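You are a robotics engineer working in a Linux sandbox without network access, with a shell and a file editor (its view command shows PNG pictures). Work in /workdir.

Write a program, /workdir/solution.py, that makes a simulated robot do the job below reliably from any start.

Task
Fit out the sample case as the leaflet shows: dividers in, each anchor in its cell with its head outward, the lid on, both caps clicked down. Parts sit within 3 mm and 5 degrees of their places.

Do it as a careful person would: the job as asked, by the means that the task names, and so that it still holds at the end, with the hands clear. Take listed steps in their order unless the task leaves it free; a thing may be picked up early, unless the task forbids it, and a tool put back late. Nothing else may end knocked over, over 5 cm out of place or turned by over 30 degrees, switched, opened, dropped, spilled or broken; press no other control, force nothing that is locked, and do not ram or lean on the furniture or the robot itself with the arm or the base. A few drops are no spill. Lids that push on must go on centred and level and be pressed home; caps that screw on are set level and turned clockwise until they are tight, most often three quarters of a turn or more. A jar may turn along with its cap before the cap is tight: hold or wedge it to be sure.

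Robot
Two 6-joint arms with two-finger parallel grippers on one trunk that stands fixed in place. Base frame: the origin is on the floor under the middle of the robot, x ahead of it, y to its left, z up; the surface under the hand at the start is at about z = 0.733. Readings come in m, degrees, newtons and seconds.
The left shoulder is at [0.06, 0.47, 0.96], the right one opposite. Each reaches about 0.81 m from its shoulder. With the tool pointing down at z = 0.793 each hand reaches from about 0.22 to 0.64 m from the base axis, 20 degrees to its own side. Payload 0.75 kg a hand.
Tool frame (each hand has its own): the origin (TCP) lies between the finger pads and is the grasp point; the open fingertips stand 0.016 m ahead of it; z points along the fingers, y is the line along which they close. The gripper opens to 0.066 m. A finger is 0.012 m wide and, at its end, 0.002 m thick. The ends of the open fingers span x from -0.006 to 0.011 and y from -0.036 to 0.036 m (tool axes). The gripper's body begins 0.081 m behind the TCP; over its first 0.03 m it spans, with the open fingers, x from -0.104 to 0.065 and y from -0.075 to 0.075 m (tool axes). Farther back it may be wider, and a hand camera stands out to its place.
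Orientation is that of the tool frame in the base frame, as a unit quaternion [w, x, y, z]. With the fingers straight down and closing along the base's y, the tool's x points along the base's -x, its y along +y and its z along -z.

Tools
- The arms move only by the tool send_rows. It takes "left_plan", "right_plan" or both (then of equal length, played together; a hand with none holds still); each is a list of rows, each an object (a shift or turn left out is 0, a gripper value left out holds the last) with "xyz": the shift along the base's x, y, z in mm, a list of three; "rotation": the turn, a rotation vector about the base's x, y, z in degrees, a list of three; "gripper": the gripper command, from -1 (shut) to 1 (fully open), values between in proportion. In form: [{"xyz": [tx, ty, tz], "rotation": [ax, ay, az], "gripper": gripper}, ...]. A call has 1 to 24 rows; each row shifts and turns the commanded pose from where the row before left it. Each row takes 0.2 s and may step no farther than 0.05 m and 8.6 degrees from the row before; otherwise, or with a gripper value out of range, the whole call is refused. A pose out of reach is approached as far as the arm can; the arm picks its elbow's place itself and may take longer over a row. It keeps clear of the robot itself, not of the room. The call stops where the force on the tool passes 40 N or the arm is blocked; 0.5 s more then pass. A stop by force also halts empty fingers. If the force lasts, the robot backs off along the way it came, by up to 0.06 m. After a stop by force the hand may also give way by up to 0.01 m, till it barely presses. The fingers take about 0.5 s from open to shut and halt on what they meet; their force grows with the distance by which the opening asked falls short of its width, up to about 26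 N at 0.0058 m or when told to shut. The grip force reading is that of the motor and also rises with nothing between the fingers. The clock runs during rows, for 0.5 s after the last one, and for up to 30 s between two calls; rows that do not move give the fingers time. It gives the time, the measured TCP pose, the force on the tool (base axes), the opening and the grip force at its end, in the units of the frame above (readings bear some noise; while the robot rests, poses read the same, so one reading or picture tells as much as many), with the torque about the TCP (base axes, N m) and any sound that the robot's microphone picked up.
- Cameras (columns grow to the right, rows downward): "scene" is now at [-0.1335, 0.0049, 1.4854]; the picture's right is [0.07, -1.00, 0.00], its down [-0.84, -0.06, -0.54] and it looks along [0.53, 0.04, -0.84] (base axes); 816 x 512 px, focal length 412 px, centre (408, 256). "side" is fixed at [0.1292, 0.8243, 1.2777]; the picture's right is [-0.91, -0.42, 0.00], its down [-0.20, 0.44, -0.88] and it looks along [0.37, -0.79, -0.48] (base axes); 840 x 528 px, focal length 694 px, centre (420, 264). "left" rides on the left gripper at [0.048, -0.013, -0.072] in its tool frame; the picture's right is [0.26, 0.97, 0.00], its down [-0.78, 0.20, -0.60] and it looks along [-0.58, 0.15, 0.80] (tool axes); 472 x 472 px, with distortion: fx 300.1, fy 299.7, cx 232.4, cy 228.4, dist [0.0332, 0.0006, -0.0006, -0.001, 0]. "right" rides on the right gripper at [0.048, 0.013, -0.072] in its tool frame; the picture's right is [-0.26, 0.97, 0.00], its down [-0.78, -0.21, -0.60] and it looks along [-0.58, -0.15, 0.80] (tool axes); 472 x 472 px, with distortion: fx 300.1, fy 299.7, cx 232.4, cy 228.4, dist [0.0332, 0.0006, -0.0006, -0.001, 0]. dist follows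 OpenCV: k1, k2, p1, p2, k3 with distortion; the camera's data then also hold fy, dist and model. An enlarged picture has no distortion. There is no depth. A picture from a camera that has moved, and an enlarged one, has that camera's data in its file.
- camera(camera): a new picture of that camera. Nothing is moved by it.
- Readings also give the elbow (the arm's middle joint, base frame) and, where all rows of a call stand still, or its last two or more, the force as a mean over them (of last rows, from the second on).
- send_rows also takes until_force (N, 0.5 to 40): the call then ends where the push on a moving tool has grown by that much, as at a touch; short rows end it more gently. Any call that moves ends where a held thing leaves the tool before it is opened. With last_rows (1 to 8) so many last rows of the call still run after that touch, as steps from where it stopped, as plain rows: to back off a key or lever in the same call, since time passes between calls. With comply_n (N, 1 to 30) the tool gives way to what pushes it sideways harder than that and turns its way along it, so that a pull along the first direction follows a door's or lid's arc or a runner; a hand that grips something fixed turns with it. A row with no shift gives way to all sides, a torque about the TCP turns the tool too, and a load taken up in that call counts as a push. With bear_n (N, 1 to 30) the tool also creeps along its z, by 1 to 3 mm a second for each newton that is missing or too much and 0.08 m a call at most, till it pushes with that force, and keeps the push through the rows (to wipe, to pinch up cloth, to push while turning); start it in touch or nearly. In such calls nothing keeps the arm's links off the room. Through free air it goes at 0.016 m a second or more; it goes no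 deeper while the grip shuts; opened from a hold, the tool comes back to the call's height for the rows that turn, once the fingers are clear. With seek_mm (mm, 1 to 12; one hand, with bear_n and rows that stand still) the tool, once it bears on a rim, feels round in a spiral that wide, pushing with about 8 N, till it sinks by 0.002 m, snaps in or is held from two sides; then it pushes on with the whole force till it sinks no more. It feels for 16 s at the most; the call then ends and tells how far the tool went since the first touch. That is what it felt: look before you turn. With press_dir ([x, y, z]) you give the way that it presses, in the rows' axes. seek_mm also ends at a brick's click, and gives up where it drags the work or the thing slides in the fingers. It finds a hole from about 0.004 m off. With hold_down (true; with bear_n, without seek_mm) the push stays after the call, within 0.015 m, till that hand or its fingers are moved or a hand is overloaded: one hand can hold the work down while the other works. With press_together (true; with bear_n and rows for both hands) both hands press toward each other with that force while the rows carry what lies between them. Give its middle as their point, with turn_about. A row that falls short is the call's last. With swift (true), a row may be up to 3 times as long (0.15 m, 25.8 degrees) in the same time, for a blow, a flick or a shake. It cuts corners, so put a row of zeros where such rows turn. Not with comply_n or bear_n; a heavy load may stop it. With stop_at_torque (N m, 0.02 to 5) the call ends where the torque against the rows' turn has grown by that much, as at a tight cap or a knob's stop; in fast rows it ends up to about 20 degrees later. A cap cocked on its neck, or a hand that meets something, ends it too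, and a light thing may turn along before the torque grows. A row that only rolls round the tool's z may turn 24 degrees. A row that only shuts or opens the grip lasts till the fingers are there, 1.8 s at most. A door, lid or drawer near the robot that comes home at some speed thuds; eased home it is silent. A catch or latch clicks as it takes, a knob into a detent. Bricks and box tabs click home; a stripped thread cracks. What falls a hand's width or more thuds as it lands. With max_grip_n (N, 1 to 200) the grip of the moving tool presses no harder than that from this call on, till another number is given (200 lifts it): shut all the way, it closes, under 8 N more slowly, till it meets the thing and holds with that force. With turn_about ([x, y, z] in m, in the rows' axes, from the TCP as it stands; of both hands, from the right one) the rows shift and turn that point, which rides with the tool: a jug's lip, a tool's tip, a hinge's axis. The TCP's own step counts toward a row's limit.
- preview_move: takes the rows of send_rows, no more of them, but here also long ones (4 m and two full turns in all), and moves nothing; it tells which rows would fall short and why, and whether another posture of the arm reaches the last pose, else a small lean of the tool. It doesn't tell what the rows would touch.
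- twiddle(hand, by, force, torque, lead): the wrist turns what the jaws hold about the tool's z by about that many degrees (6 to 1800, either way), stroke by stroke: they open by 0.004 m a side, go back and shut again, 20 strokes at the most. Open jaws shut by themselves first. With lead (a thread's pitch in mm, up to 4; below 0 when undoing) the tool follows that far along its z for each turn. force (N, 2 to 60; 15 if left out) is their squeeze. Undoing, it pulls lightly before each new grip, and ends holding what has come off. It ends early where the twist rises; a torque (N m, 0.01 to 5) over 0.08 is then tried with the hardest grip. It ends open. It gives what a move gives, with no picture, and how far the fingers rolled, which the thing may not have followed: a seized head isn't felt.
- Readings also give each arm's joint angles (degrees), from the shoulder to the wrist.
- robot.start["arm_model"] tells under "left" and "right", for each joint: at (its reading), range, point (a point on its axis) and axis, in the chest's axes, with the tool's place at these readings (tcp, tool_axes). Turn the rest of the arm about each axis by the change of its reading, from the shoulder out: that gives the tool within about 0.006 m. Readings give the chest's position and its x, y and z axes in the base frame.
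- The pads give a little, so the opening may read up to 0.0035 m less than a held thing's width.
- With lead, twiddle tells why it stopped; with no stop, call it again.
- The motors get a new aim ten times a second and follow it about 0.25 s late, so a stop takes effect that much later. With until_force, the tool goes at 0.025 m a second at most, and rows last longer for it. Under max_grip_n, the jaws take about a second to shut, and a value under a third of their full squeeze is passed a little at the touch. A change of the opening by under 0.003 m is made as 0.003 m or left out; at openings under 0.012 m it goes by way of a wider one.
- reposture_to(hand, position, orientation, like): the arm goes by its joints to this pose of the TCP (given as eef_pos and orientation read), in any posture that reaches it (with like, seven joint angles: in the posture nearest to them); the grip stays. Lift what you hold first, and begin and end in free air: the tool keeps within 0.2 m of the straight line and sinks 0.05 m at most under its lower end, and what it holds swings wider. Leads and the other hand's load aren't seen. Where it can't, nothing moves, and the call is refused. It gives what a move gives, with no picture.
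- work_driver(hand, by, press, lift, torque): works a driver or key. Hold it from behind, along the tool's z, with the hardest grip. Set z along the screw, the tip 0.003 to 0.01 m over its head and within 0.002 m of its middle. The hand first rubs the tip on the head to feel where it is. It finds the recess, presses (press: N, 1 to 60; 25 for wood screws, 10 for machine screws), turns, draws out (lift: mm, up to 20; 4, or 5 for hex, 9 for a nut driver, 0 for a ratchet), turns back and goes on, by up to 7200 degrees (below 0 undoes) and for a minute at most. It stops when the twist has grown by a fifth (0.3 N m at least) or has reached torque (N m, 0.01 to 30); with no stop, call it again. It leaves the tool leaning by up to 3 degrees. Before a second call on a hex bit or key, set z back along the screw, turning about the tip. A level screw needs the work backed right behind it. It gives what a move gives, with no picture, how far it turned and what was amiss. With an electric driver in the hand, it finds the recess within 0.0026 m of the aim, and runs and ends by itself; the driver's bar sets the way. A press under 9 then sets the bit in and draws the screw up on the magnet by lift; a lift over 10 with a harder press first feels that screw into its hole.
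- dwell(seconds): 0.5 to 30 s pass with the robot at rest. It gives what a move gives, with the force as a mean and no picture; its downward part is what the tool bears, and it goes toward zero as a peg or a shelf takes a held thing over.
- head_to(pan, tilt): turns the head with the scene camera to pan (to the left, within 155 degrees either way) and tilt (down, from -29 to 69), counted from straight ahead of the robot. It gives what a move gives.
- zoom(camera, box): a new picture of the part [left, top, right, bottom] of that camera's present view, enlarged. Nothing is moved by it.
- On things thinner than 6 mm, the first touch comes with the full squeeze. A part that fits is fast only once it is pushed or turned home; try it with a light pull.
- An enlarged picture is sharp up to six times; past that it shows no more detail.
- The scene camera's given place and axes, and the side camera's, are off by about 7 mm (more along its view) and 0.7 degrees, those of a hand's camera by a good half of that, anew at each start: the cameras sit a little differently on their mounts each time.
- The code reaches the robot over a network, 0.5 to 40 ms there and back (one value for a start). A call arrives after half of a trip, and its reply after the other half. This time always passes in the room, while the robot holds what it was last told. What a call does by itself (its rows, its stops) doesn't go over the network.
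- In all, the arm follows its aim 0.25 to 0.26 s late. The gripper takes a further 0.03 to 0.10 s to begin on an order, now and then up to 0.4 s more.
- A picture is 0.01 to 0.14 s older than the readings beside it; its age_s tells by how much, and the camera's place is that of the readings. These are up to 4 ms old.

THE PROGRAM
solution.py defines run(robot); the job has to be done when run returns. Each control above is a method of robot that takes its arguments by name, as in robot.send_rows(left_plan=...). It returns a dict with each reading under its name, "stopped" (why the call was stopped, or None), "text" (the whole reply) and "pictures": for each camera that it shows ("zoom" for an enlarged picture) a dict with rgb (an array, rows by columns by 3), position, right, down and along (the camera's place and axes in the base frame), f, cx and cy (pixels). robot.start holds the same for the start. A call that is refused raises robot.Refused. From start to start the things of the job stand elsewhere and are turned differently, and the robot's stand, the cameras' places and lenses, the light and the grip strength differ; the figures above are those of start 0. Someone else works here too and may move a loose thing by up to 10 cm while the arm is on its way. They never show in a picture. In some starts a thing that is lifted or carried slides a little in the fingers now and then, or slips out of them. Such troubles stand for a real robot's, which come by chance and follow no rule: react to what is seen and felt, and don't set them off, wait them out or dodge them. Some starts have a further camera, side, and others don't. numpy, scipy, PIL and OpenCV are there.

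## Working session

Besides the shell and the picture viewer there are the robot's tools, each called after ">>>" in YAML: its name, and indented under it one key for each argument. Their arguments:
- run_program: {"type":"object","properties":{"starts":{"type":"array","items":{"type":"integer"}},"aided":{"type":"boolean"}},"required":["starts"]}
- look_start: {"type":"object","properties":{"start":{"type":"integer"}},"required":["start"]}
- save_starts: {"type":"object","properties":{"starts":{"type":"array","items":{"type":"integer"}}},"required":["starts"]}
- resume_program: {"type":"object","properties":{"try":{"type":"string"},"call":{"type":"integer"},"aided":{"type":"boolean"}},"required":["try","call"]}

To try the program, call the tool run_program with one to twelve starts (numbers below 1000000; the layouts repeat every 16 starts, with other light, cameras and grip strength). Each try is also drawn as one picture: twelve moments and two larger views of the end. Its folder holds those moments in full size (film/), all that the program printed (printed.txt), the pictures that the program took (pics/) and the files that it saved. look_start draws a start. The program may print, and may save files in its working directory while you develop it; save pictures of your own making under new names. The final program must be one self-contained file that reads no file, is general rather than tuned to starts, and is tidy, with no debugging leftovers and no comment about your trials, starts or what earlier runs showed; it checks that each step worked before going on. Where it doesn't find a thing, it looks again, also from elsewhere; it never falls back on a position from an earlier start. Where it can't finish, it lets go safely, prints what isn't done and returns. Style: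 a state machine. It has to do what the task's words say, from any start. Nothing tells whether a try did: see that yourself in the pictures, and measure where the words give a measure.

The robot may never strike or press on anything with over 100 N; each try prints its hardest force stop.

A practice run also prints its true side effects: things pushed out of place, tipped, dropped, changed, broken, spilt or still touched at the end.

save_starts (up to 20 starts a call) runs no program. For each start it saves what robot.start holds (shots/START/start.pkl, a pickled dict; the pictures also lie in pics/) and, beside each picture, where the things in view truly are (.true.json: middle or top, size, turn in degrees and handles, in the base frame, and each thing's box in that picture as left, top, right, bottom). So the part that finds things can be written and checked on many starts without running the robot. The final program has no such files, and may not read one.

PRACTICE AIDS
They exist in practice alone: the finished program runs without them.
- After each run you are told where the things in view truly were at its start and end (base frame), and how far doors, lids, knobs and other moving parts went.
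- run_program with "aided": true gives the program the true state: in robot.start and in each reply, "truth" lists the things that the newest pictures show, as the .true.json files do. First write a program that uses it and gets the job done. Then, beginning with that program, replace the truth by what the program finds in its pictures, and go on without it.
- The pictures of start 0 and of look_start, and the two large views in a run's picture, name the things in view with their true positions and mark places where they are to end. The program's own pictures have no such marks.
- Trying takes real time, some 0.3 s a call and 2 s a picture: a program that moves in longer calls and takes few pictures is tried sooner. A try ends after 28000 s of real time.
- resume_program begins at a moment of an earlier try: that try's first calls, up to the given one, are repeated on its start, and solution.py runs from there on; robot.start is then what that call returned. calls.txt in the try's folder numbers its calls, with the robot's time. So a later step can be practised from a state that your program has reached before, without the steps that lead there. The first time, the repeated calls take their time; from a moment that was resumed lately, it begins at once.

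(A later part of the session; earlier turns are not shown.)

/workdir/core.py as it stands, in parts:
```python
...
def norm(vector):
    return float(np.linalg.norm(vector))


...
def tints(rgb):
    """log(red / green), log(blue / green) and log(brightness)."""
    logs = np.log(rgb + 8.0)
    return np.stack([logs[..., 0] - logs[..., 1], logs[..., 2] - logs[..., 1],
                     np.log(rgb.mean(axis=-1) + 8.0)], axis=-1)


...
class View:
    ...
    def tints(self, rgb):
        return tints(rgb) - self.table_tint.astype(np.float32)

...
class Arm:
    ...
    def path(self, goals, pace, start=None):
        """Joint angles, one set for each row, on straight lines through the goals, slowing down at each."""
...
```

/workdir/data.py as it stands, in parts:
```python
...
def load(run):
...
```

View /workdir/tmp/m.png

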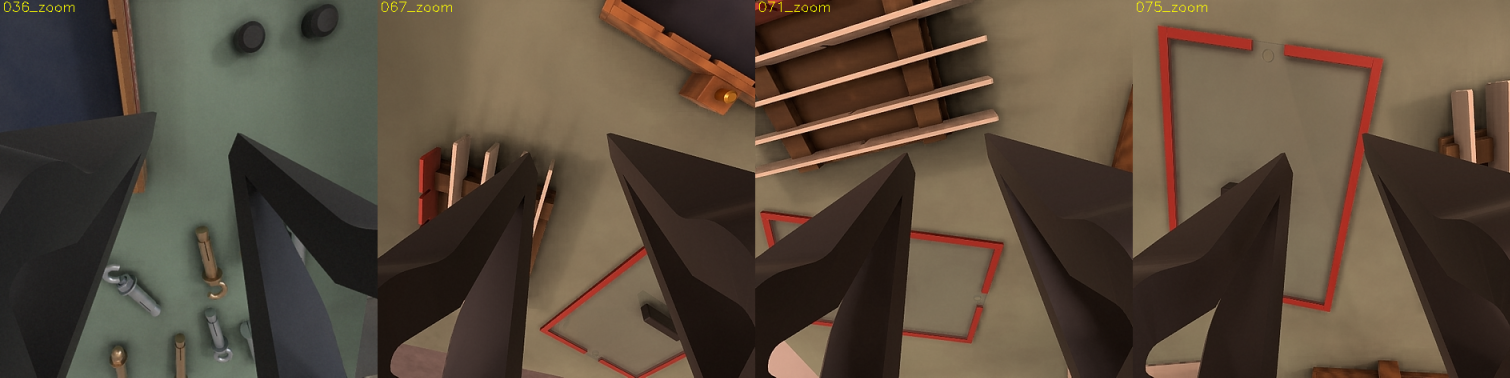

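```bash
cd /workdir && cat > tmp/t51.py <<'E'
import sys,glob; sys.path.insert(0,'/workdir')
from core import *; import data
def new(rgb):
    tint = tints(cv2.resize(np.float32(rgb), None, fx=0.125, fy=0.125, interpolation=cv2.INTER_AREA)).reshape(-1, 3)
    tint = tint[tint[:,2]>np.log(45)]
    G=tint[::8]; dens=(np.linalg.norm(G[:,None,:2]-tint[:,:2],axis=2)<0.02).mean(axis=1)
    green=G[:,:2].sum(axis=1)<np.percentile(tint[:,:2].sum(axis=1),5)+0.06
    k=np.argmax(dens*green); g=G[k]
    for radius in (0.05,0.03): g=np.median(tint[np.linalg.norm(tint[:,:2]-g[:2],axis=1)<radius],axis=0)
    return g,dens[k]
A=[]
for d in sorted(glob.glob('runs/02[245]*')+glob.glob('runs/034*')+glob.glob('runs/041*')):
    try: log,P=data.load(d)
    except Exception as e: continue
    S=[o['snap'][-1] for n,k,o in log if 'snap' in o][-1]
    for c,k in (('scene',0),('left',1),('right',1)):
        o=[o for o in P if o['cam']==c][k]; g,dn=new(data.pic(o)['rgb']); old=S['frames']['scene' if c=='scene' else c+'camera'][3]
        A.append([g[0]+g[1],g[0]-g[1],np.exp(g[2])-8,dn])
        if norm((g-old)[:2])>0.025: print(d,c,g.round(2),old.round(2),dn.round(2))
A=np.array(A); print(len(A)); print(np.sort(A,axis=0)[[0,1,2,3,10,len(A)//2,-11,-4,-3,-2,-1]].T.round(2))
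E
./py tmp/t51.py
```

```text
runs/022_start2 right [-0.1  -0.09  5.01] [-0.08 -0.12  5.07] 0.24
runs/022_start7 right [-0.16 -0.06  4.89] [-0.14 -0.08  4.75] 0.26
runs/024_start11 right [-0.09 -0.11  4.9 ] [-0.08 -0.14  4.89] 0.32
runs/024_start3 left [-0.12 -0.09  4.65] [-0.08 -0.06  5.37] 0.79
runs/024_start4 right [-0.08 -0.07  4.66] [-0.11 -0.02  4.51] 0.41
runs/024_start8 left [-0.1  -0.1   4.87] [-0.08 -0.13  4.9 ] 0.53
runs/024_start8 right [-0.09 -0.08  4.74] [-0.08 -0.1   4.63] 0.38
runs/025_start114 right [-0.1  -0.1   4.84] [-0.08 -0.14  4.99] 0.23
runs/025_start117 right [-0.07 -0.14  4.72] [-0.09 -0.08  4.66] 0.41
runs/034_start127 right [-0.12 -0.11  4.58] [-0.14 -0.05  4.69] 0.51
runs/034_start128 right [-0.04 -0.18  4.67] [-0.09 -0.13  4.8 ] 0.4
runs/034_start129 right [-0.09 -0.1   5.18] [-0.14 -0.06  5.03] 0.39
runs/034_start132 right [-0.06 -0.14  5.01] [-0.1  -0.09  4.86] 0.3
runs/041_start136 right [ 0.14 -0.25  4.74] [-0.1  -0.1   4.79] 0.56
runs/041_start139 right [-0.13 -0.13  4.97] [-0.17 -0.09  4.8 ] 0.28
runs/041_start140 right [-0.03 -0.13  4.7 ] [-0.07 -0.07  4.79] 0.27
runs/041_start141 right [-0.11 -0.13  4.85] [-0.12 -0.06  4.52] 0.33
runs/041_start143 right [-0.03 -0.19  4.77] [-0.05 -0.12  4.76] 0.45
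runs/041_start146 right [-0.02 -0.11  4.99] [-0.07 -0.06  4.84] 0.3
150
[[-2.6000e-01 -2.6000e-01 -2.5000e-01 -2.5000e-01 -2.4000e-01 -2.0000e-01
  -1.6000e-01 -1.4000e-01 -1.3000e-01 -1.3000e-01 -1.1000e-01]
 [-2.7000e-01 -1.1000e-01 -1.0000e-01 -1.0000e-01 -7.0000e-02  1.0000e-02
   1.0000e-01  1.4000e-01  1.4000e-01  1.5000e-01  3.9000e-01]
 [ 6.6470e+01  6.7800e+01  7.5950e+01  7.6520e+01  8.7910e+01  1.0987e+02
   1.4436e+02  1.6128e+02  1.6319e+02  1.6884e+02  1.7153e+02]
 [ 5.0000e-02  6.0000e-02  6.0000e-02  6.0000e-02  7.0000e-02  3.2000e-01
   6.7000e-01  7.5000e-01  7.8000e-01  7.9000e-01  8.2000e-01]]
```

```bash
cd /workdir && ls && wc -l src/* && cat tmp/t51.py && grep -n "find_table_tint" -A45 src/30_vision.py | head -150
```

```text
build.sh
core.py
data.py
dev.py
ed.py
ev.sh
explib.py
fin.py
kin.py
looks.py
mkres.py
mock.py
mont.py
moves.py
pics
pics.py
plot.py
py
replay.py
runs
seated.py
shots
solution.py
src
start0
stills.py
tmp
viz.py
   145 src/10_head.py
   216 src/20_models.py
   309 src/30_vision.py
    99 src/40_overview.py
   130 src/50_chain.py
   279 src/60_arm.py
   258 src/70_parts.py
   295 src/80_bench.py
   245 src/85_plans.py
   214 src/88_work.py
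   225 src/90_job.py
  2415 total
import sys,glob; sys.path.insert(0,'/workdir')
from core import *; import data
def new(rgb):
    tint = tints(cv2.resize(np.float32(rgb), None, fx=0.125, fy=0.125, interpolation=cv2.INTER_AREA)).reshape(-1, 3)
    tint = tint[tint[:,2]>np.log(45)]
    G=tint[::8]; dens=(np.linalg.norm(G[:,None,:2]-tint[:,:2],axis=2)<0.02).mean(axis=1)
    green=G[:,:2].sum(axis=1)<np.percentile(tint[:,:2].sum(axis=1),5)+0.06
    k=np.argmax(dens*green); g=G[k]
    for radius in (0.05,0.03): g=np.median(tint[np.linalg.norm(tint[:,:2]-g[:2],axis=1)<radius],axis=0)
    return g,dens[k]
A=[]
for d in sorted(glob.glob('runs/02[245]*')+glob.glob('runs/034*')+glob.glob('runs/041*')):
    try: log,P=data.load(d)
    except Exception as e: continue
    S=[o['snap'][-1] for n,k,o in log if 'snap' in o][-1]
    for c,k in (('scene',0),('left',1),('right',1)):
        o=[o for o in P if o['cam']==c][k]; g,dn=new(data.pic(o)['rgb']); old=S['frames']['scene' if c=='scene' else c+'camera'][3]
        A.append([g[0]+g[1],g[0]-g[1],np.exp(g[2])-8,dn])
        if norm((g-old)[:2])>0.025: print(d,c,g.round(2),old.round(2),dn.round(2))
A=np.array(A); print(len(A)); print(np.sort(A,axis=0)[[0,1,2,3,10,len(A)//2,-11,-4,-3,-2,-1]].T.round(2))
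94:        self.table_tint = camera.table_tint = self.find_table_tint(camera.table_tint)
95-
96:    def find_table_tint(self, guess):
97-        """The commonest green of the picture, or the green that is nearest to the guess."""
98-        tint = tints(cv2.resize(self.rgb, None, fx=0.125, fy=0.125, interpolation=cv2.INTER_AREA)).reshape(-1, 3)
99-        tint = tint[(np.abs(tint[:, 0] + tint[:, 1] + 0.21) < 0.09) & (tint[:, 0] < 0.03) & (tint[:, 2] > np.log(45))]
100-        if guess is None:
101-            guesses = np.vstack([[-0.1, -0.1, np.log(120)], tint[::8]])
102-            guess = guesses[np.argmax((np.linalg.norm(guesses[:, None, :2] - tint[:, :2], axis=2) < 0.02).sum(axis=1))]
103-        for radius in (0.05, 0.03):
104-            near = np.linalg.norm(tint[:, :2] - guess[:2], axis=1) < radius
105-            if near.sum() > 60:
106-                guess = np.median(tint[near], axis=0)
107-        return guess
108-
109-    def tints(self, rgb):
110-        return tints(rgb) - self.table_tint.astype(np.float32)
111-
112-    def pixels(self, local):
113-        return local[..., :2] / np.maximum(local[..., 2:], 1e-3) * self.f + self.centre
114-
115-    def project(self, points):
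116-        return self.pixels(apply(inverse(self.camera.world()), points))
117-
118-    def scale_at(self, body):
119-        """About how many pixels a mm of a body takes up."""
120-        return self.f / max(norm(body.world()[:3, 3] - self.camera.world()[:3, 3]), 90)
121-
122-    def rays(self, pixels):
123-        return np.column_stack([(pixels - self.centre) / self.f, np.ones(len(pixels))])
124-
125-    def contains(self, pixels, margin=0):
126-        return np.all((pixels >= margin) & (pixels <= self.size - 1 - margin), axis=-1)
127-
128-    def sample(self, pixels):
129-        pixels = pixels.astype(np.float32)
130-        return cv2.remap(self.rgb, pixels[..., 0], pixels[..., 1], cv2.INTER_LINEAR, borderMode=cv2.BORDER_REPLICATE)
131-
132-    def cast(self, pixels, bodies):
133-        """The depth and the colour that the models predict at the pixels, and whether that lies behind a pane."""
134-        rays, eye = self.rays(pixels), self.camera.world()
135-        depth, colour, pane_depth = np.full(len(rays), np.inf), np.full(len(rays), TABLE), np.inf
136-        for body in bodies:
137-            local = inverse(body.world()) @ eye
138-            its_depth, its_colour = body.shape.hit(local[:3, 3], rays @ local[:3, :3].T)
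139-            nearer = its_depth < depth
140-            depth[nearer], colour[nearer] = its_depth[nearer], its_colour[nearer]
141-            if body.pane:
```

```bash
cd /workdir && cat ed.py && cat build.sh && cat fin.py && cat tmp/common.py
```

```text
def sub(p,*pairs):
    import glob
    if p.isdigit(): p=glob.glob('/workdir/src/%s_*.py'%p)[0]
    s=open(p).read()
    for a,b in zip(pairs[::2],pairs[1::2]):
        if isinstance(a,tuple):
            i=s.index(a[0]); j=s.index(a[1],i+1) if a[1] else len(s); s=s[:i]+b+s[j:]
        else:
            assert s.count(a)>=1,('NOT FOUND',a)
            s=s.replace(a,b)
    open(p,'w').write(s)
#!/bin/bash
cd /workdir; cat src/[0-9]*.py > core.py
if [ "$1" = dev ]; then shift; cat core.py dev.py "$@" > solution.py; elif [ "$1" = final ]; then cp core.py solution.py; fi
"""final true offsets from the last truth in the log (aided) or from result text"""
import sys,glob,pickle,numpy as np,re,os
np.set_printoptions(precision=1,suppress=True,linewidth=200)
CY={"eye":72,"hook":36,"dome":0,"stud":-36,"countersunk":-72}
for d in sorted(glob.glob(f'runs/{sys.argv[1]}*')):
    L=open(d+'/printed.txt').read().split('\n')
    print('==',d[5:])
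    for pat in ('INSPECT','TRUE'):
        l=[x for x in L if pat in x]
        if l: print(re.sub(r'\s+',' ',l[-1])[:230])
    for x in L:
        if re.search('Setback|Giving|Not done|CRASH|Error|STOPPED|SOUND',x): print('   ',x[:150])

def _look(s,f,arm,part=None):
    say('look',arm.side[0],part.name if part else '',*['%.2f'%v for v in [f.share(p,c) for p in (None,part) for c in (arm.camera,s.camera,s.arms[arm is s.arms[0]].camera)]],'dh',(difference(arm.hand.pose,s._h)/U).round(1),*(('grip',(difference(arm.grip.pose,PINCH)/U).round(1)) if arm.held else ())); overlay(f,'')
hook(Bench,'look',after=_look,before=lambda s,arm,part=None:setattr(s,'_h',arm.hand.pose))
hook(Arm,'go',after=lambda s,r,*g,**k:say('  go',g[-1][:3,3].round(0),'miss',(difference(s.hand.pose,g[-1])/U).round(1)))
hook(Arm,'set_gap',after=lambda s,r,g:say('  gap',round(g,1),'->',round(s.gap,1),s.drive.reading('finger_force')))
hook(Arm,'press',after=lambda s,r,g:say('  pressed',g,r,s.hand.pose[:3,3],[(np.array(l[2][s.side+'_eef_pos'])*1000).round(1).tolist() for l in RB.log[-3:]],RB.log[-3][2][s.side+'_force']))
hook(Worker,'sink',after=lambda s,r,p,*h:say('  sink',h,s.miss(p).round(1).ravel()))
def true_of(part):
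    if not RB.truth: return
    C=tpose(RB.truth['wooden sample case']); C[2,3]=RB.truth['wooden sample case']['foot_top_z'][0]*1000
    T=RB.whites if 'long' in part.name else [RB.truth.get({'cross divider':'red cross divider'}.get(part.name,part.name))]
    if T[0] is None: return
    me=apply(inverse(B.case.world()),part.middle()); L=min((inverse(C)@tpose(t) for t in T),key=lambda L:norm(L[:3,3]-me))
    return min(((L[:3,3]-apply(s,(part.shape.low+part.shape.high)/2)).round(1) for s in part.seats),key=norm)
def seen_of(p): return min((p.miss(s) for s in p.seats),key=norm).round(1).ravel() if p.parent is B.case and p.found else None
hook(Worker,'seat',after=lambda s,r,p:say('SEATED',p.part.name,seen_of(p.part),'true',true_of(p.part),'roll %.0f'%(roll_of(p.part.world())/DEG)),before=lambda s,p:say('SEAT',p.part.name,p.arm.side,(np.arcsin(p.part.hand_at(p.grasp)[2,:2])/DEG).round(),'roll %.0f'%(roll_of(p.part.world())/DEG)))
hook(Worker,'set_aside',before=lambda s,p:say('ASIDE',p.part.name,p.arm.side,p.part.middle().round(),(np.arcsin(p.part.hand_at(p.grasp)[2,:2])/DEG).round(),p.target[:3,3].round(),'roll %.0f'%(roll_of(p.part.world())/DEG)),after=lambda s,r,p:say('LAID',p.part.name,(difference(inverse(p.target)@p.part.world(),np.eye(4))/U).round(1)))
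hook(Worker,'slide_case',before=lambda s,p:say('SLIDE',p.arm.side,p.grasp.pose[:3,3].round(),len(p.target),[(*t[:2,3].round().tolist(),round(yaw_of(t)/DEG)) for t in (p.target[0],p.target[-1])]))
hook(Worker,'roll_to_centre',before=lambda s,p:setattr(s,'_o',(p.part.off_centre().round(1),true_of(p.part))),after=lambda s,r,p:say('ROLLED',p.part.name,p.arm.side,p.grasp.gap,*s._o,'->',Anchor.off_centre(p.part).round(1),true_of(p.part)))
hook(Worker,'click_down',after=lambda s,r,p:say('CLICKED',p.part.name,p.arm.side,r,seen_of(p.part)))
hook(Bench,'survey',before=lambda s:snap(s,'survey'),after=lambda s,r:say('SURVEY missing',[p.name for p in s.parts if not p.known()],'case',s.case.pose[:2,3].round(),round(yaw_of(s.case.pose)/DEG),s.label_seen,RB.truth.get('wooden sample case',{}).get('yaw')))
def _insp(s,r,**k):
    A=[a for a in s.anchors if a.seated()]
    if A: say('INSPECT x',np.array([a.off_centre()[0] for a in A]).round(1),'y',np.array([a.off_centre()[1] for a in A]).round(1),'not seated',[p.name for p in s.kit if not p.seated()][:4],*[seen_of(p) for p in s.kit[-3:] if p.parent is s.case])
    if A and RB.truth: say('   TRUE x',np.array([true_of(a)[0] for a in A]),'y',np.array([true_of(a)[1] for a in A]))
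hook(Bench,'inspect',before=lambda s,**k:snap(s,'inspect'),after=_insp)
hook(Bench,'search',before=lambda s,a:snap(s,'search',a.side),after=lambda s,r,a:say('SEARCH',a.side,'missing',[p.name for p in s.parts if not p.known()]))
def _init(s,r,rb):
    global B,P,W,J
    J,B,P,W=s,s.bench,s.planner,s.worker
hook(Job,'__init__',after=_init)
hook(Job,'run',after=lambda s,r:say('RESULT undone',[p.name for p in s.undone()]))
```

```bash
cd /workdir && cat src/88_work.py src/90_job.py
```

```text
# ------------------------------------------------------------------------------------------- handling

FINGERTIPS = np.array([[5.4, -10, FINGERTIP], [5.4, 10, FINGERTIP]])
DROP_HEIGHT = 11.0  # the least height of an anchor over its seat at which upright fingers have room to open
ROLLING_RATIO = 1.7  # the way of a fingertip on an anchor's sleeve for each mm that the anchor rolls


class Worker:
    """Carries out plans, and looks before and after each step."""

    def __init__(self, bench, planner):
        self.bench, self.planner, self.arms = bench, planner, bench.arms

    def park(self, arm):
        if norm(difference(arm.park_pose(), arm.hand.pose)[:3]) > 70:
            arm.go(*self.planner.route(arm, arm.park_pose()), gap=None if arm.held else FULL_GAP, pace=32)

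    def travel(self, arm, goal, gap=None, land=True):
        """Takes a hand through free air to a pose, or only to above it, with the other arm out of the way."""
        for other in self.arms:
            if other is not arm:
                self.park(other)
        goal = arm.within_reach(goal)
        up, *across = self.planner.route(arm, goal)
        arm.go(up)
        arm.go(*across, *[goal] * land, gap=gap)

    def inspect(self):
        arm, pose = self.planner.viewpoint()
        self.travel(arm, pose, FULL_GAP)
        self.bench.inspect(closely=True)

    def line_up(self, arm, part, goal, points, tolerance):
        """Looks and moves by turns until points of the hand's frame are where goal() wants them."""
        for attempt in range(7):
            self.bench.look(arm, part)
            if arm.is_at(goal(), points(), np.array(tolerance) * (1 + attempt / 8)):
                return
            if arm.chain.strain(goal()) > 1.5:
                raise Setback(f"the {arm.side} arm can't take the pose for the {part.name}")
            arm.settle(goal(), points(), np.array(tolerance) * 0.8)
        raise Setback(f"the {arm.side} hand does not come to rest at the {part.name}")

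    def close_in(self, plan, height, tolerance):
        """Lines an empty hand up at a height over its grasp."""
        self.line_up(plan.arm, plan.part, lambda: raised(plan.part.hand_at(plan.grasp), height),
                     lambda: FINGERTIPS, tolerance)

    def approach(self, plan):
        self.travel(plan.arm, raised(plan.part.hand_at(plan.grasp), 32), plan.grasp.gap)
        self.close_in(plan, 24, (2.5, 12))

    def grip(self, plan):
        arm, part = plan.arm, plan.part
        self.approach(plan)
        arm.settle(part.hand_at(plan.grasp), FINGERTIPS, (1.0, 0.8))
        self.close_in(plan, 0, (1.3, 1.0))
        if not part.suits(plan):
            raise Setback(f"the {part.name} has rolled on")
        arm.set_gap(0)
        if not arm.feels(plan.grasp.width):
            raise Setback(f"the {arm.side} hand has not got hold of the {part.name}")

    def carry(self, plan, height):
        """Takes a part, unless the hand has it already, and brings it to a height over its target."""
        if not plan.arm.held:
            self.grip(plan)
            plan.arm.hold(plan)
            plan.arm.rise(25)
        plan.arm.plan = plan
        self.travel(plan.arm, self.aim(plan, height), land=False)
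        if not plan.arm.feels(plan.grasp.width):
            raise Setback(f"the {plan.part.name} has slipped out of the {plan.arm.side} hand")
        self.bench.look(plan.arm, plan.part)
        plan.arm.go(plan.arm.within_reach(self.aim(plan, height)), pace=16)

    def aim(self, plan, height):
        """The pose of the hand in which the part that it holds is at a height over its target."""
        target = self.bench.case.world() @ plan.target if plan.final else plan.target
        return raised(plan.part.hand_for(target, plan.arm.hand.pose, plan.final), height)

    def hover(self, plan, height, tolerance):
        arm, part = plan.arm, plan.part
        self.line_up(arm, part, lambda: self.aim(plan, height),
                     lambda: apply(inverse(arm.hand.pose) @ part.world(), part.ends()), tolerance)

    def miss(self, plan):
        """How far the ends of a held part are from their places in its seat."""
        ends = plan.part.ends()
        return apply(plan.part.world(), ends) - apply(self.bench.case.world() @ plan.target, ends)

    def sink(self, plan, *heights):
        """Lowers the held part gently, and looks how far its higher end is then over its seat."""
        plan.arm.go(*[self.aim(plan, height) for height in heights], pace=2.5, free=False)
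        self.bench.look(plan.arm, plan.part)
        return self.miss(plan)[:, 2].max()

    def thread(self, plan):
        """Lowers the held part into its grooves or onto its pins. Where it catches, it is lifted and tried again."""
        arm, entry = plan.arm, plan.part.entry
        for _ in range(8):
            self.hover(plan, entry + 4, (1.3, 2.5))
            if self.sink(plan, entry + 2, entry - 5) < entry - 0.9 and self.sink(plan, entry - 11) < entry - 4:
                if self.sink(plan, -1) > 1.5:
                    arm.press(5)
                    self.bench.look(arm, plan.part)
                if self.miss(plan)[:, 2].max() < 6:
                    return
            arm.go(raised(arm.hand.pose, 7), pace=4, free=False)
        raise Setback(f"the {plan.part.name} does not go in")

    def let_go(self, plan, gap):
        """Opens the hand, takes the part to lie at its target, and rises."""
        arm, part = plan.arm, plan.part
        arm.set_gap(gap)
        arm.plan, part.pose, part.parent = None, plan.target, self.bench.case if plan.final else None
        arm.rise(30)

    def set_aside(self, plan):
        self.carry(plan, 16)
        self.hover(plan, 12, (6, 10))
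        plan.arm.go(self.aim(plan, -1), pace=5, free=False)
        self.let_go(plan, plan.grasp.gap)
        self.bench.look(plan.arm, plan.part)

    def seat(self, plan):
        arm, part = plan.arm, plan.part
        self.carry(plan, part.entry + 12)
        if isinstance(part, Anchor):
            self.hover(plan, part.entry + 6, (2, 12))
            self.hover(plan, DROP_HEIGHT * (1 + abs(plan.grasp.pose[2, 0])), (0.9, 1.2))
        else:
            self.thread(plan)
        self.let_go(plan, arm.gap + part.slack)
        self.bench.look(arm, part)

    def roll_to_centre(self, plan):
        """Rolls an anchor to the middle of its cell with the fingertips, and lifts them slowly so that it stays."""
        arm, anchor = plan.arm, plan.part

        def way():
            return -self.bench.case.world()[:3, 1] * anchor.off_centre()[1]

        def poised():
            touching = shift(*-way() * (ROLLING_RATIO - 1) / 2) @ anchor.hand_at(plan.grasp)
            return arm.chain.forward(arm.dipped(arm.chain.solve(touching), -6))[0]

        self.approach(plan)
        self.line_up(arm, anchor, poised, lambda: FINGERTIPS, (1.2, 1.2))
        for depth in (9.5, 2.5, 2.5):
            arm.stroke(depth, way() * ROLLING_RATIO + unit(way()))
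            self.bench.look(arm, anchor)
            if norm(way()) < 1.6:
                break
        arm.ease_off()
        arm.rise(20)
        self.bench.look(arm, anchor)

    def click_down(self, plan):
        """Presses on a cap with the shut fingertips, harder each time, until it clicks."""
        arm, cap, clicks = plan.arm, plan.part, plan.arm.link.clicks
        self.approach(plan)
        self.close_in(plan, 6, (1.2, 2))
        arm.go(raised(cap.hand_at(plan.grasp), -2), pace=2.5, free=False)
        for force in (12, 16, 20, 24, 29):
            if arm.link.clicks == clicks:
                arm.press(force)
        arm.rise(30)
        self.bench.look(arm, cap)

    def slide_case(self, plan):
        arm, case = plan.arm, plan.part
        self.grip(plan)
        hold, lag = inverse(case.world()) @ arm.hand.pose, np.zeros(6)
        for pose in plan.target[1:] + plan.target[-1:]:
            aim, before = moved(pose, lag), arm.hand.pose
            arm.go(aim @ hold, pace=6, free=False)
            case.pose = flat(arm.hand.pose @ inverse(before) @ case.pose)
            self.bench.follow(case, self.bench.close_up(case.corners(35)))
            lag = difference(aim, case.pose)
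            if np.abs(lag / spread(25, 25, 1, 1, 1, 8)).max() > 1:
                break
        arm.go(arm.hand.pose, free=False)
        arm.set_gap(plan.grasp.gap)
        arm.rise(45)
        self.bench.look(arm, case)

    def withdraw(self, arm):
        """Frees a hand after a setback and lifts it. It keeps what it holds, unless that is in its seat already."""
        plan = arm.plan
        if plan and not arm.feels(plan.grasp.width):
            plan.part.place(plan.part.world())
            plan.part.found, arm.plan = False, None
        elif plan and plan.final and np.all(np.abs(self.miss(plan)) < [4, 4, 6]):
            self.let_go(plan, arm.gap + plan.part.slack)
        if not arm.held and arm.pinches():
            arm.set_gap(arm.gap + 5)
        if arm.hand.pose[2, 3] < 90:
            arm.rise(35)
            arm.drive.gain = FIRST_GAIN

    def put_down(self, arm):
        """Lays what a hand still holds on a free spot of the table, or else on what is right under it."""
        part = arm.held
        plan = next(self.planner.plans(part, self.planner.free_places(part, []), False), None)
        if plan:
            with contextlib.suppress(Setback):
                self.travel(arm, self.aim(plan, 16))
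        with contextlib.suppress(Setback):
            for height in np.linspace(part.corners()[:, 2].min(), 0, 8):
                arm.settle(raised(arm.hand.pose, height - part.corners()[:, 2].min()), FINGERTIPS, (4, 2))
        self.let_go(arm.plan._replace(target=part.world(), final=False), arm.gap + 10)


# ------------------------------------------------------------------------------------------------ job

TRIES = 8  # for each step with each part
TOLERANCE = 3.0  # how far a part may end from its place
CENTRED = 2.0  # how far an anchor may lie from the middle of its cell without being rolled back

# Poses for the left hand, mirrored for the right one: x, y, z, the camera's side and the lean in degrees.
CALIBRATION_VIEWS = [(480, 380, 150, 90, 20), (380, 200, 140, 180, 10), (400, 120, 140, -120, 10)]
SEARCH_VIEWS = [(330, 400, 150, 0, 0), (330, 240, 150, 0, 0), (330, 70, 150, 0, 0), (480, 150, 170, 100, 20),
                (520, 380, 190, 180, 15), (450, 330, 190, -90, 10)]


def hand_poses(arm, views):
    return [shift(x, arm.sign * y, z) @ downward(arm.sign * yaw * DEG, lean * DEG) for x, y, z, yaw, lean in views]


class Stuck(Exception):
    """A step has been tried too often."""


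class Job:
    """The state machine. Each state is a method that does its step and gives the next state, or None at the end."""

    def __init__(self, robot):
        self.link = Link(robot)
        self.arms = [Arm(self.link, side) for side in ("left", "right")]
        self.bench = Bench(self.link, self.arms)
        self.planner = Planner(self.bench)
        self.worker = Worker(self.bench, self.planner)
        self.part, self.tries, self.clicked = self.bench.case, collections.Counter(), set()

    def run(self):
        state = self.get_ready
        while state:
            try:
                state = state()
            except Setback as setback:
                print(f"Setback: {setback}.")
                state = self.recover
            except Stuck as stuck:
                print(f"Giving up: {stuck}.")
                state = self.give_up

    def attempt(self, step, limit=TRIES):
        self.tries[step, self.part] += 1
        if self.tries[step, self.part] > limit:
            raise Stuck(f"could not {step} the {self.part.name}")

    @contextlib.contextmanager
    def listening(self):
        """Notes whether the cap at hand clicks home meanwhile, and stays there."""
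        clicks = self.link.clicks
        try:
            yield
        finally:
            if isinstance(self.part, Cap) and self.link.clicks > clicks:
                self.clicked.add(self.part)

    def undone(self):
        return [part for part in self.bench.kit
                if not (part in self.clicked if isinstance(part, Cap) else part.seated())]

    def to_do(self):
        """What can still be done, in order. Once a cap has clicked, the lid stays on; a cap that balks comes last."""
        return sorted((part for part in self.undone() if isinstance(part, Cap) or not self.clicked),
                      key=lambda part: self.tries["click down", part] // 2)

    def strays(self, limit):
        """The anchors that have rolled farther than that from their places, and are worth another try."""
        return [anchor for anchor in self.bench.anchors
                if anchor.seated() and abs(anchor.off_centre()[1]) > limit and self.tries["centre", anchor] < 4]

    def get_ready(self):
        for arm in self.arms:
            arm.go(arm.park_pose(), gap=FULL_GAP)
        return self.survey

    def survey(self):
        for arm in self.arms:
            self.worker.park(arm)
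        self.bench.survey()
        if not all(arm.calibrated for arm in self.arms):
            return self.calibrate
        unseen = [part for part in (self.bench.case, *self.bench.kit) if not part.known() and not isinstance(part, Cap)]
        if unseen and not (self.bench.case.found and self.tries["find", unseen[0]]):
            self.part = unseen[0]
            return self.search
        return self.place_case

    def calibrate(self):
        """Shows each hand's camera the table from a few poses, which tells how the arm truly moves."""
        for arm in (arm for arm in self.arms if not arm.calibrated):
            views = []
            for pose in hand_poses(arm, CALIBRATION_VIEWS[::-1]):
                self.worker.travel(arm, pose, 30)
                views.append(arm.view())
            arm.find_camera(views)
            for pose in hand_poses(arm, CALIBRATION_VIEWS + SEARCH_VIEWS[3:]):
                self.worker.travel(arm, pose)
                with contextlib.suppress(Setback):
                    self.bench.look(arm)
                arm.calibrated = len(arm.calibration.sightings) >= len(CALIBRATION_VIEWS)
                if arm.calibrated:
                    break
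            else:
                raise Setback(f"the {arm.side} camera does not see what it should")
        return self.survey

    def search(self):
        """Looks for a part with the hands' cameras, into the corners that the head's camera can't see."""
        self.attempt("find", 4)
        if self.part.parent is self.bench.case and self.bench.case.found:
            self.worker.inspect()
        for arm in self.planner.free_arms():
            for pose in hand_poses(arm, SEARCH_VIEWS):
                if not self.part.known():
                    self.worker.travel(arm, pose, FULL_GAP)
                    self.bench.search(arm)
        return self.place_case if self.part.known() else self.survey

    def place_case(self):
        """Slides the case to where both arms reach all of it, after clearing its way."""
        if self.tries["slide", self.bench.case] >= TRIES or all(anchor.seated() for anchor in self.bench.anchors):
            return self.choose
        way, in_the_way = self.planner.case_way()
        if len(way) == 1:
            return self.choose
        self.part = in_the_way[0] if in_the_way else self.bench.case
        if in_the_way:
            self.attempt("set aside")
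            self.worker.set_aside(self.planner.aside_plan(self.part, way))
            return self.place_case if len(in_the_way) > 1 else self.survey
        self.attempt("slide")
        self.worker.slide_case(self.planner.case_plan(way))
        return self.survey

    def choose(self):
        """Picks the next step of the leaflet."""
        if not self.to_do():
            return self.finish
        self.part, lid = self.to_do()[0], self.bench.lid
        covers = [part for part in (*self.bench.caps, lid) if part.in_case() and part is not self.part]
        if covers and not isinstance(self.part, Cap) and self.bench.case.found:
            self.part = covers[0]
            return self.take_off
        if not self.part.known():
            return self.search
        if isinstance(self.part, Anchor) and not self.bench.label_seen:
            raise Setback("the case's label is not in sight")
        if self.part is lid and not lid.in_case() and len(self.planner.free_arms()) == 2:
            return self.check_anchors
        return self.click if self.part.seated() else self.fit_part

    def take_off(self):
        self.attempt("take off", 4)
        self.worker.set_aside(self.planner.aside_plan(self.part, [self.bench.case.pose]))
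        return self.choose

    def fit_part(self):
        """Puts a part into its seat, or else to a spot from which that can be done."""
        plan = self.planner.seat_plan(self.part)
        if plan and (plan.arm.plan or plan).final:
            self.attempt("seat")
            with self.listening():
                self.worker.seat(plan)
        else:
            self.attempt("set aside")
            self.worker.set_aside(self.planner.aside_plan(self.part, [self.bench.case.pose]))
        return self.check_lid if self.part is self.bench.lid and self.part.seated() else self.choose

    def check_anchors(self):
        """Looks at everything that the lid will cover, and rolls stray anchors to the middles of their cells."""
        self.worker.inspect()
        if self.undone()[0] is not self.bench.lid:
            return self.survey
        strays = self.strays(CENTRED)
        for self.part in strays:
            self.attempt("centre")
            self.worker.roll_to_centre(self.planner.touch_plan(self.part))
        return self.choose if strays else self.fit_part

    def check_lid(self):
        """Takes the lid off again if putting it on has set an anchor rolling."""
        self.worker.inspect()
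        worth_it = self.strays(TOLERANCE) and self.part.known() and self.tries["take off", self.part] < 2
        return self.take_off if worth_it else self.choose

    def click(self):
        self.attempt("click down", 4)
        with self.listening():
            self.worker.click_down(self.planner.touch_plan(self.part))
        if self.part not in self.clicked:
            self.worker.inspect()
        return self.choose

    def finish(self):
        self.worker.inspect()
        for arm in self.arms:
            self.worker.park(arm)
        return self.report

    def recover(self):
        self.attempt("get past the setbacks with", 2 * TRIES)
        for arm in self.arms:
            self.worker.withdraw(arm)
        return self.survey

    def give_up(self):
        for arm in self.arms:
            with contextlib.suppress(Setback):
                self.worker.withdraw(arm)
                if arm.held:
                    self.worker.put_down(arm)
                self.worker.park(arm)
        return self.report

    def report(self):
        faults = [part.name for part in self.undone()]
        faults += [f"{anchor.name} (off its place)" for anchor in self.bench.anchors
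                   if anchor.seated() and norm(anchor.off_centre()) > TOLERANCE]
        print(f"Not done: {', '.join(faults)}." if faults else "The case is fitted out and closed.")


def run(robot):
    Job(robot).run()
```

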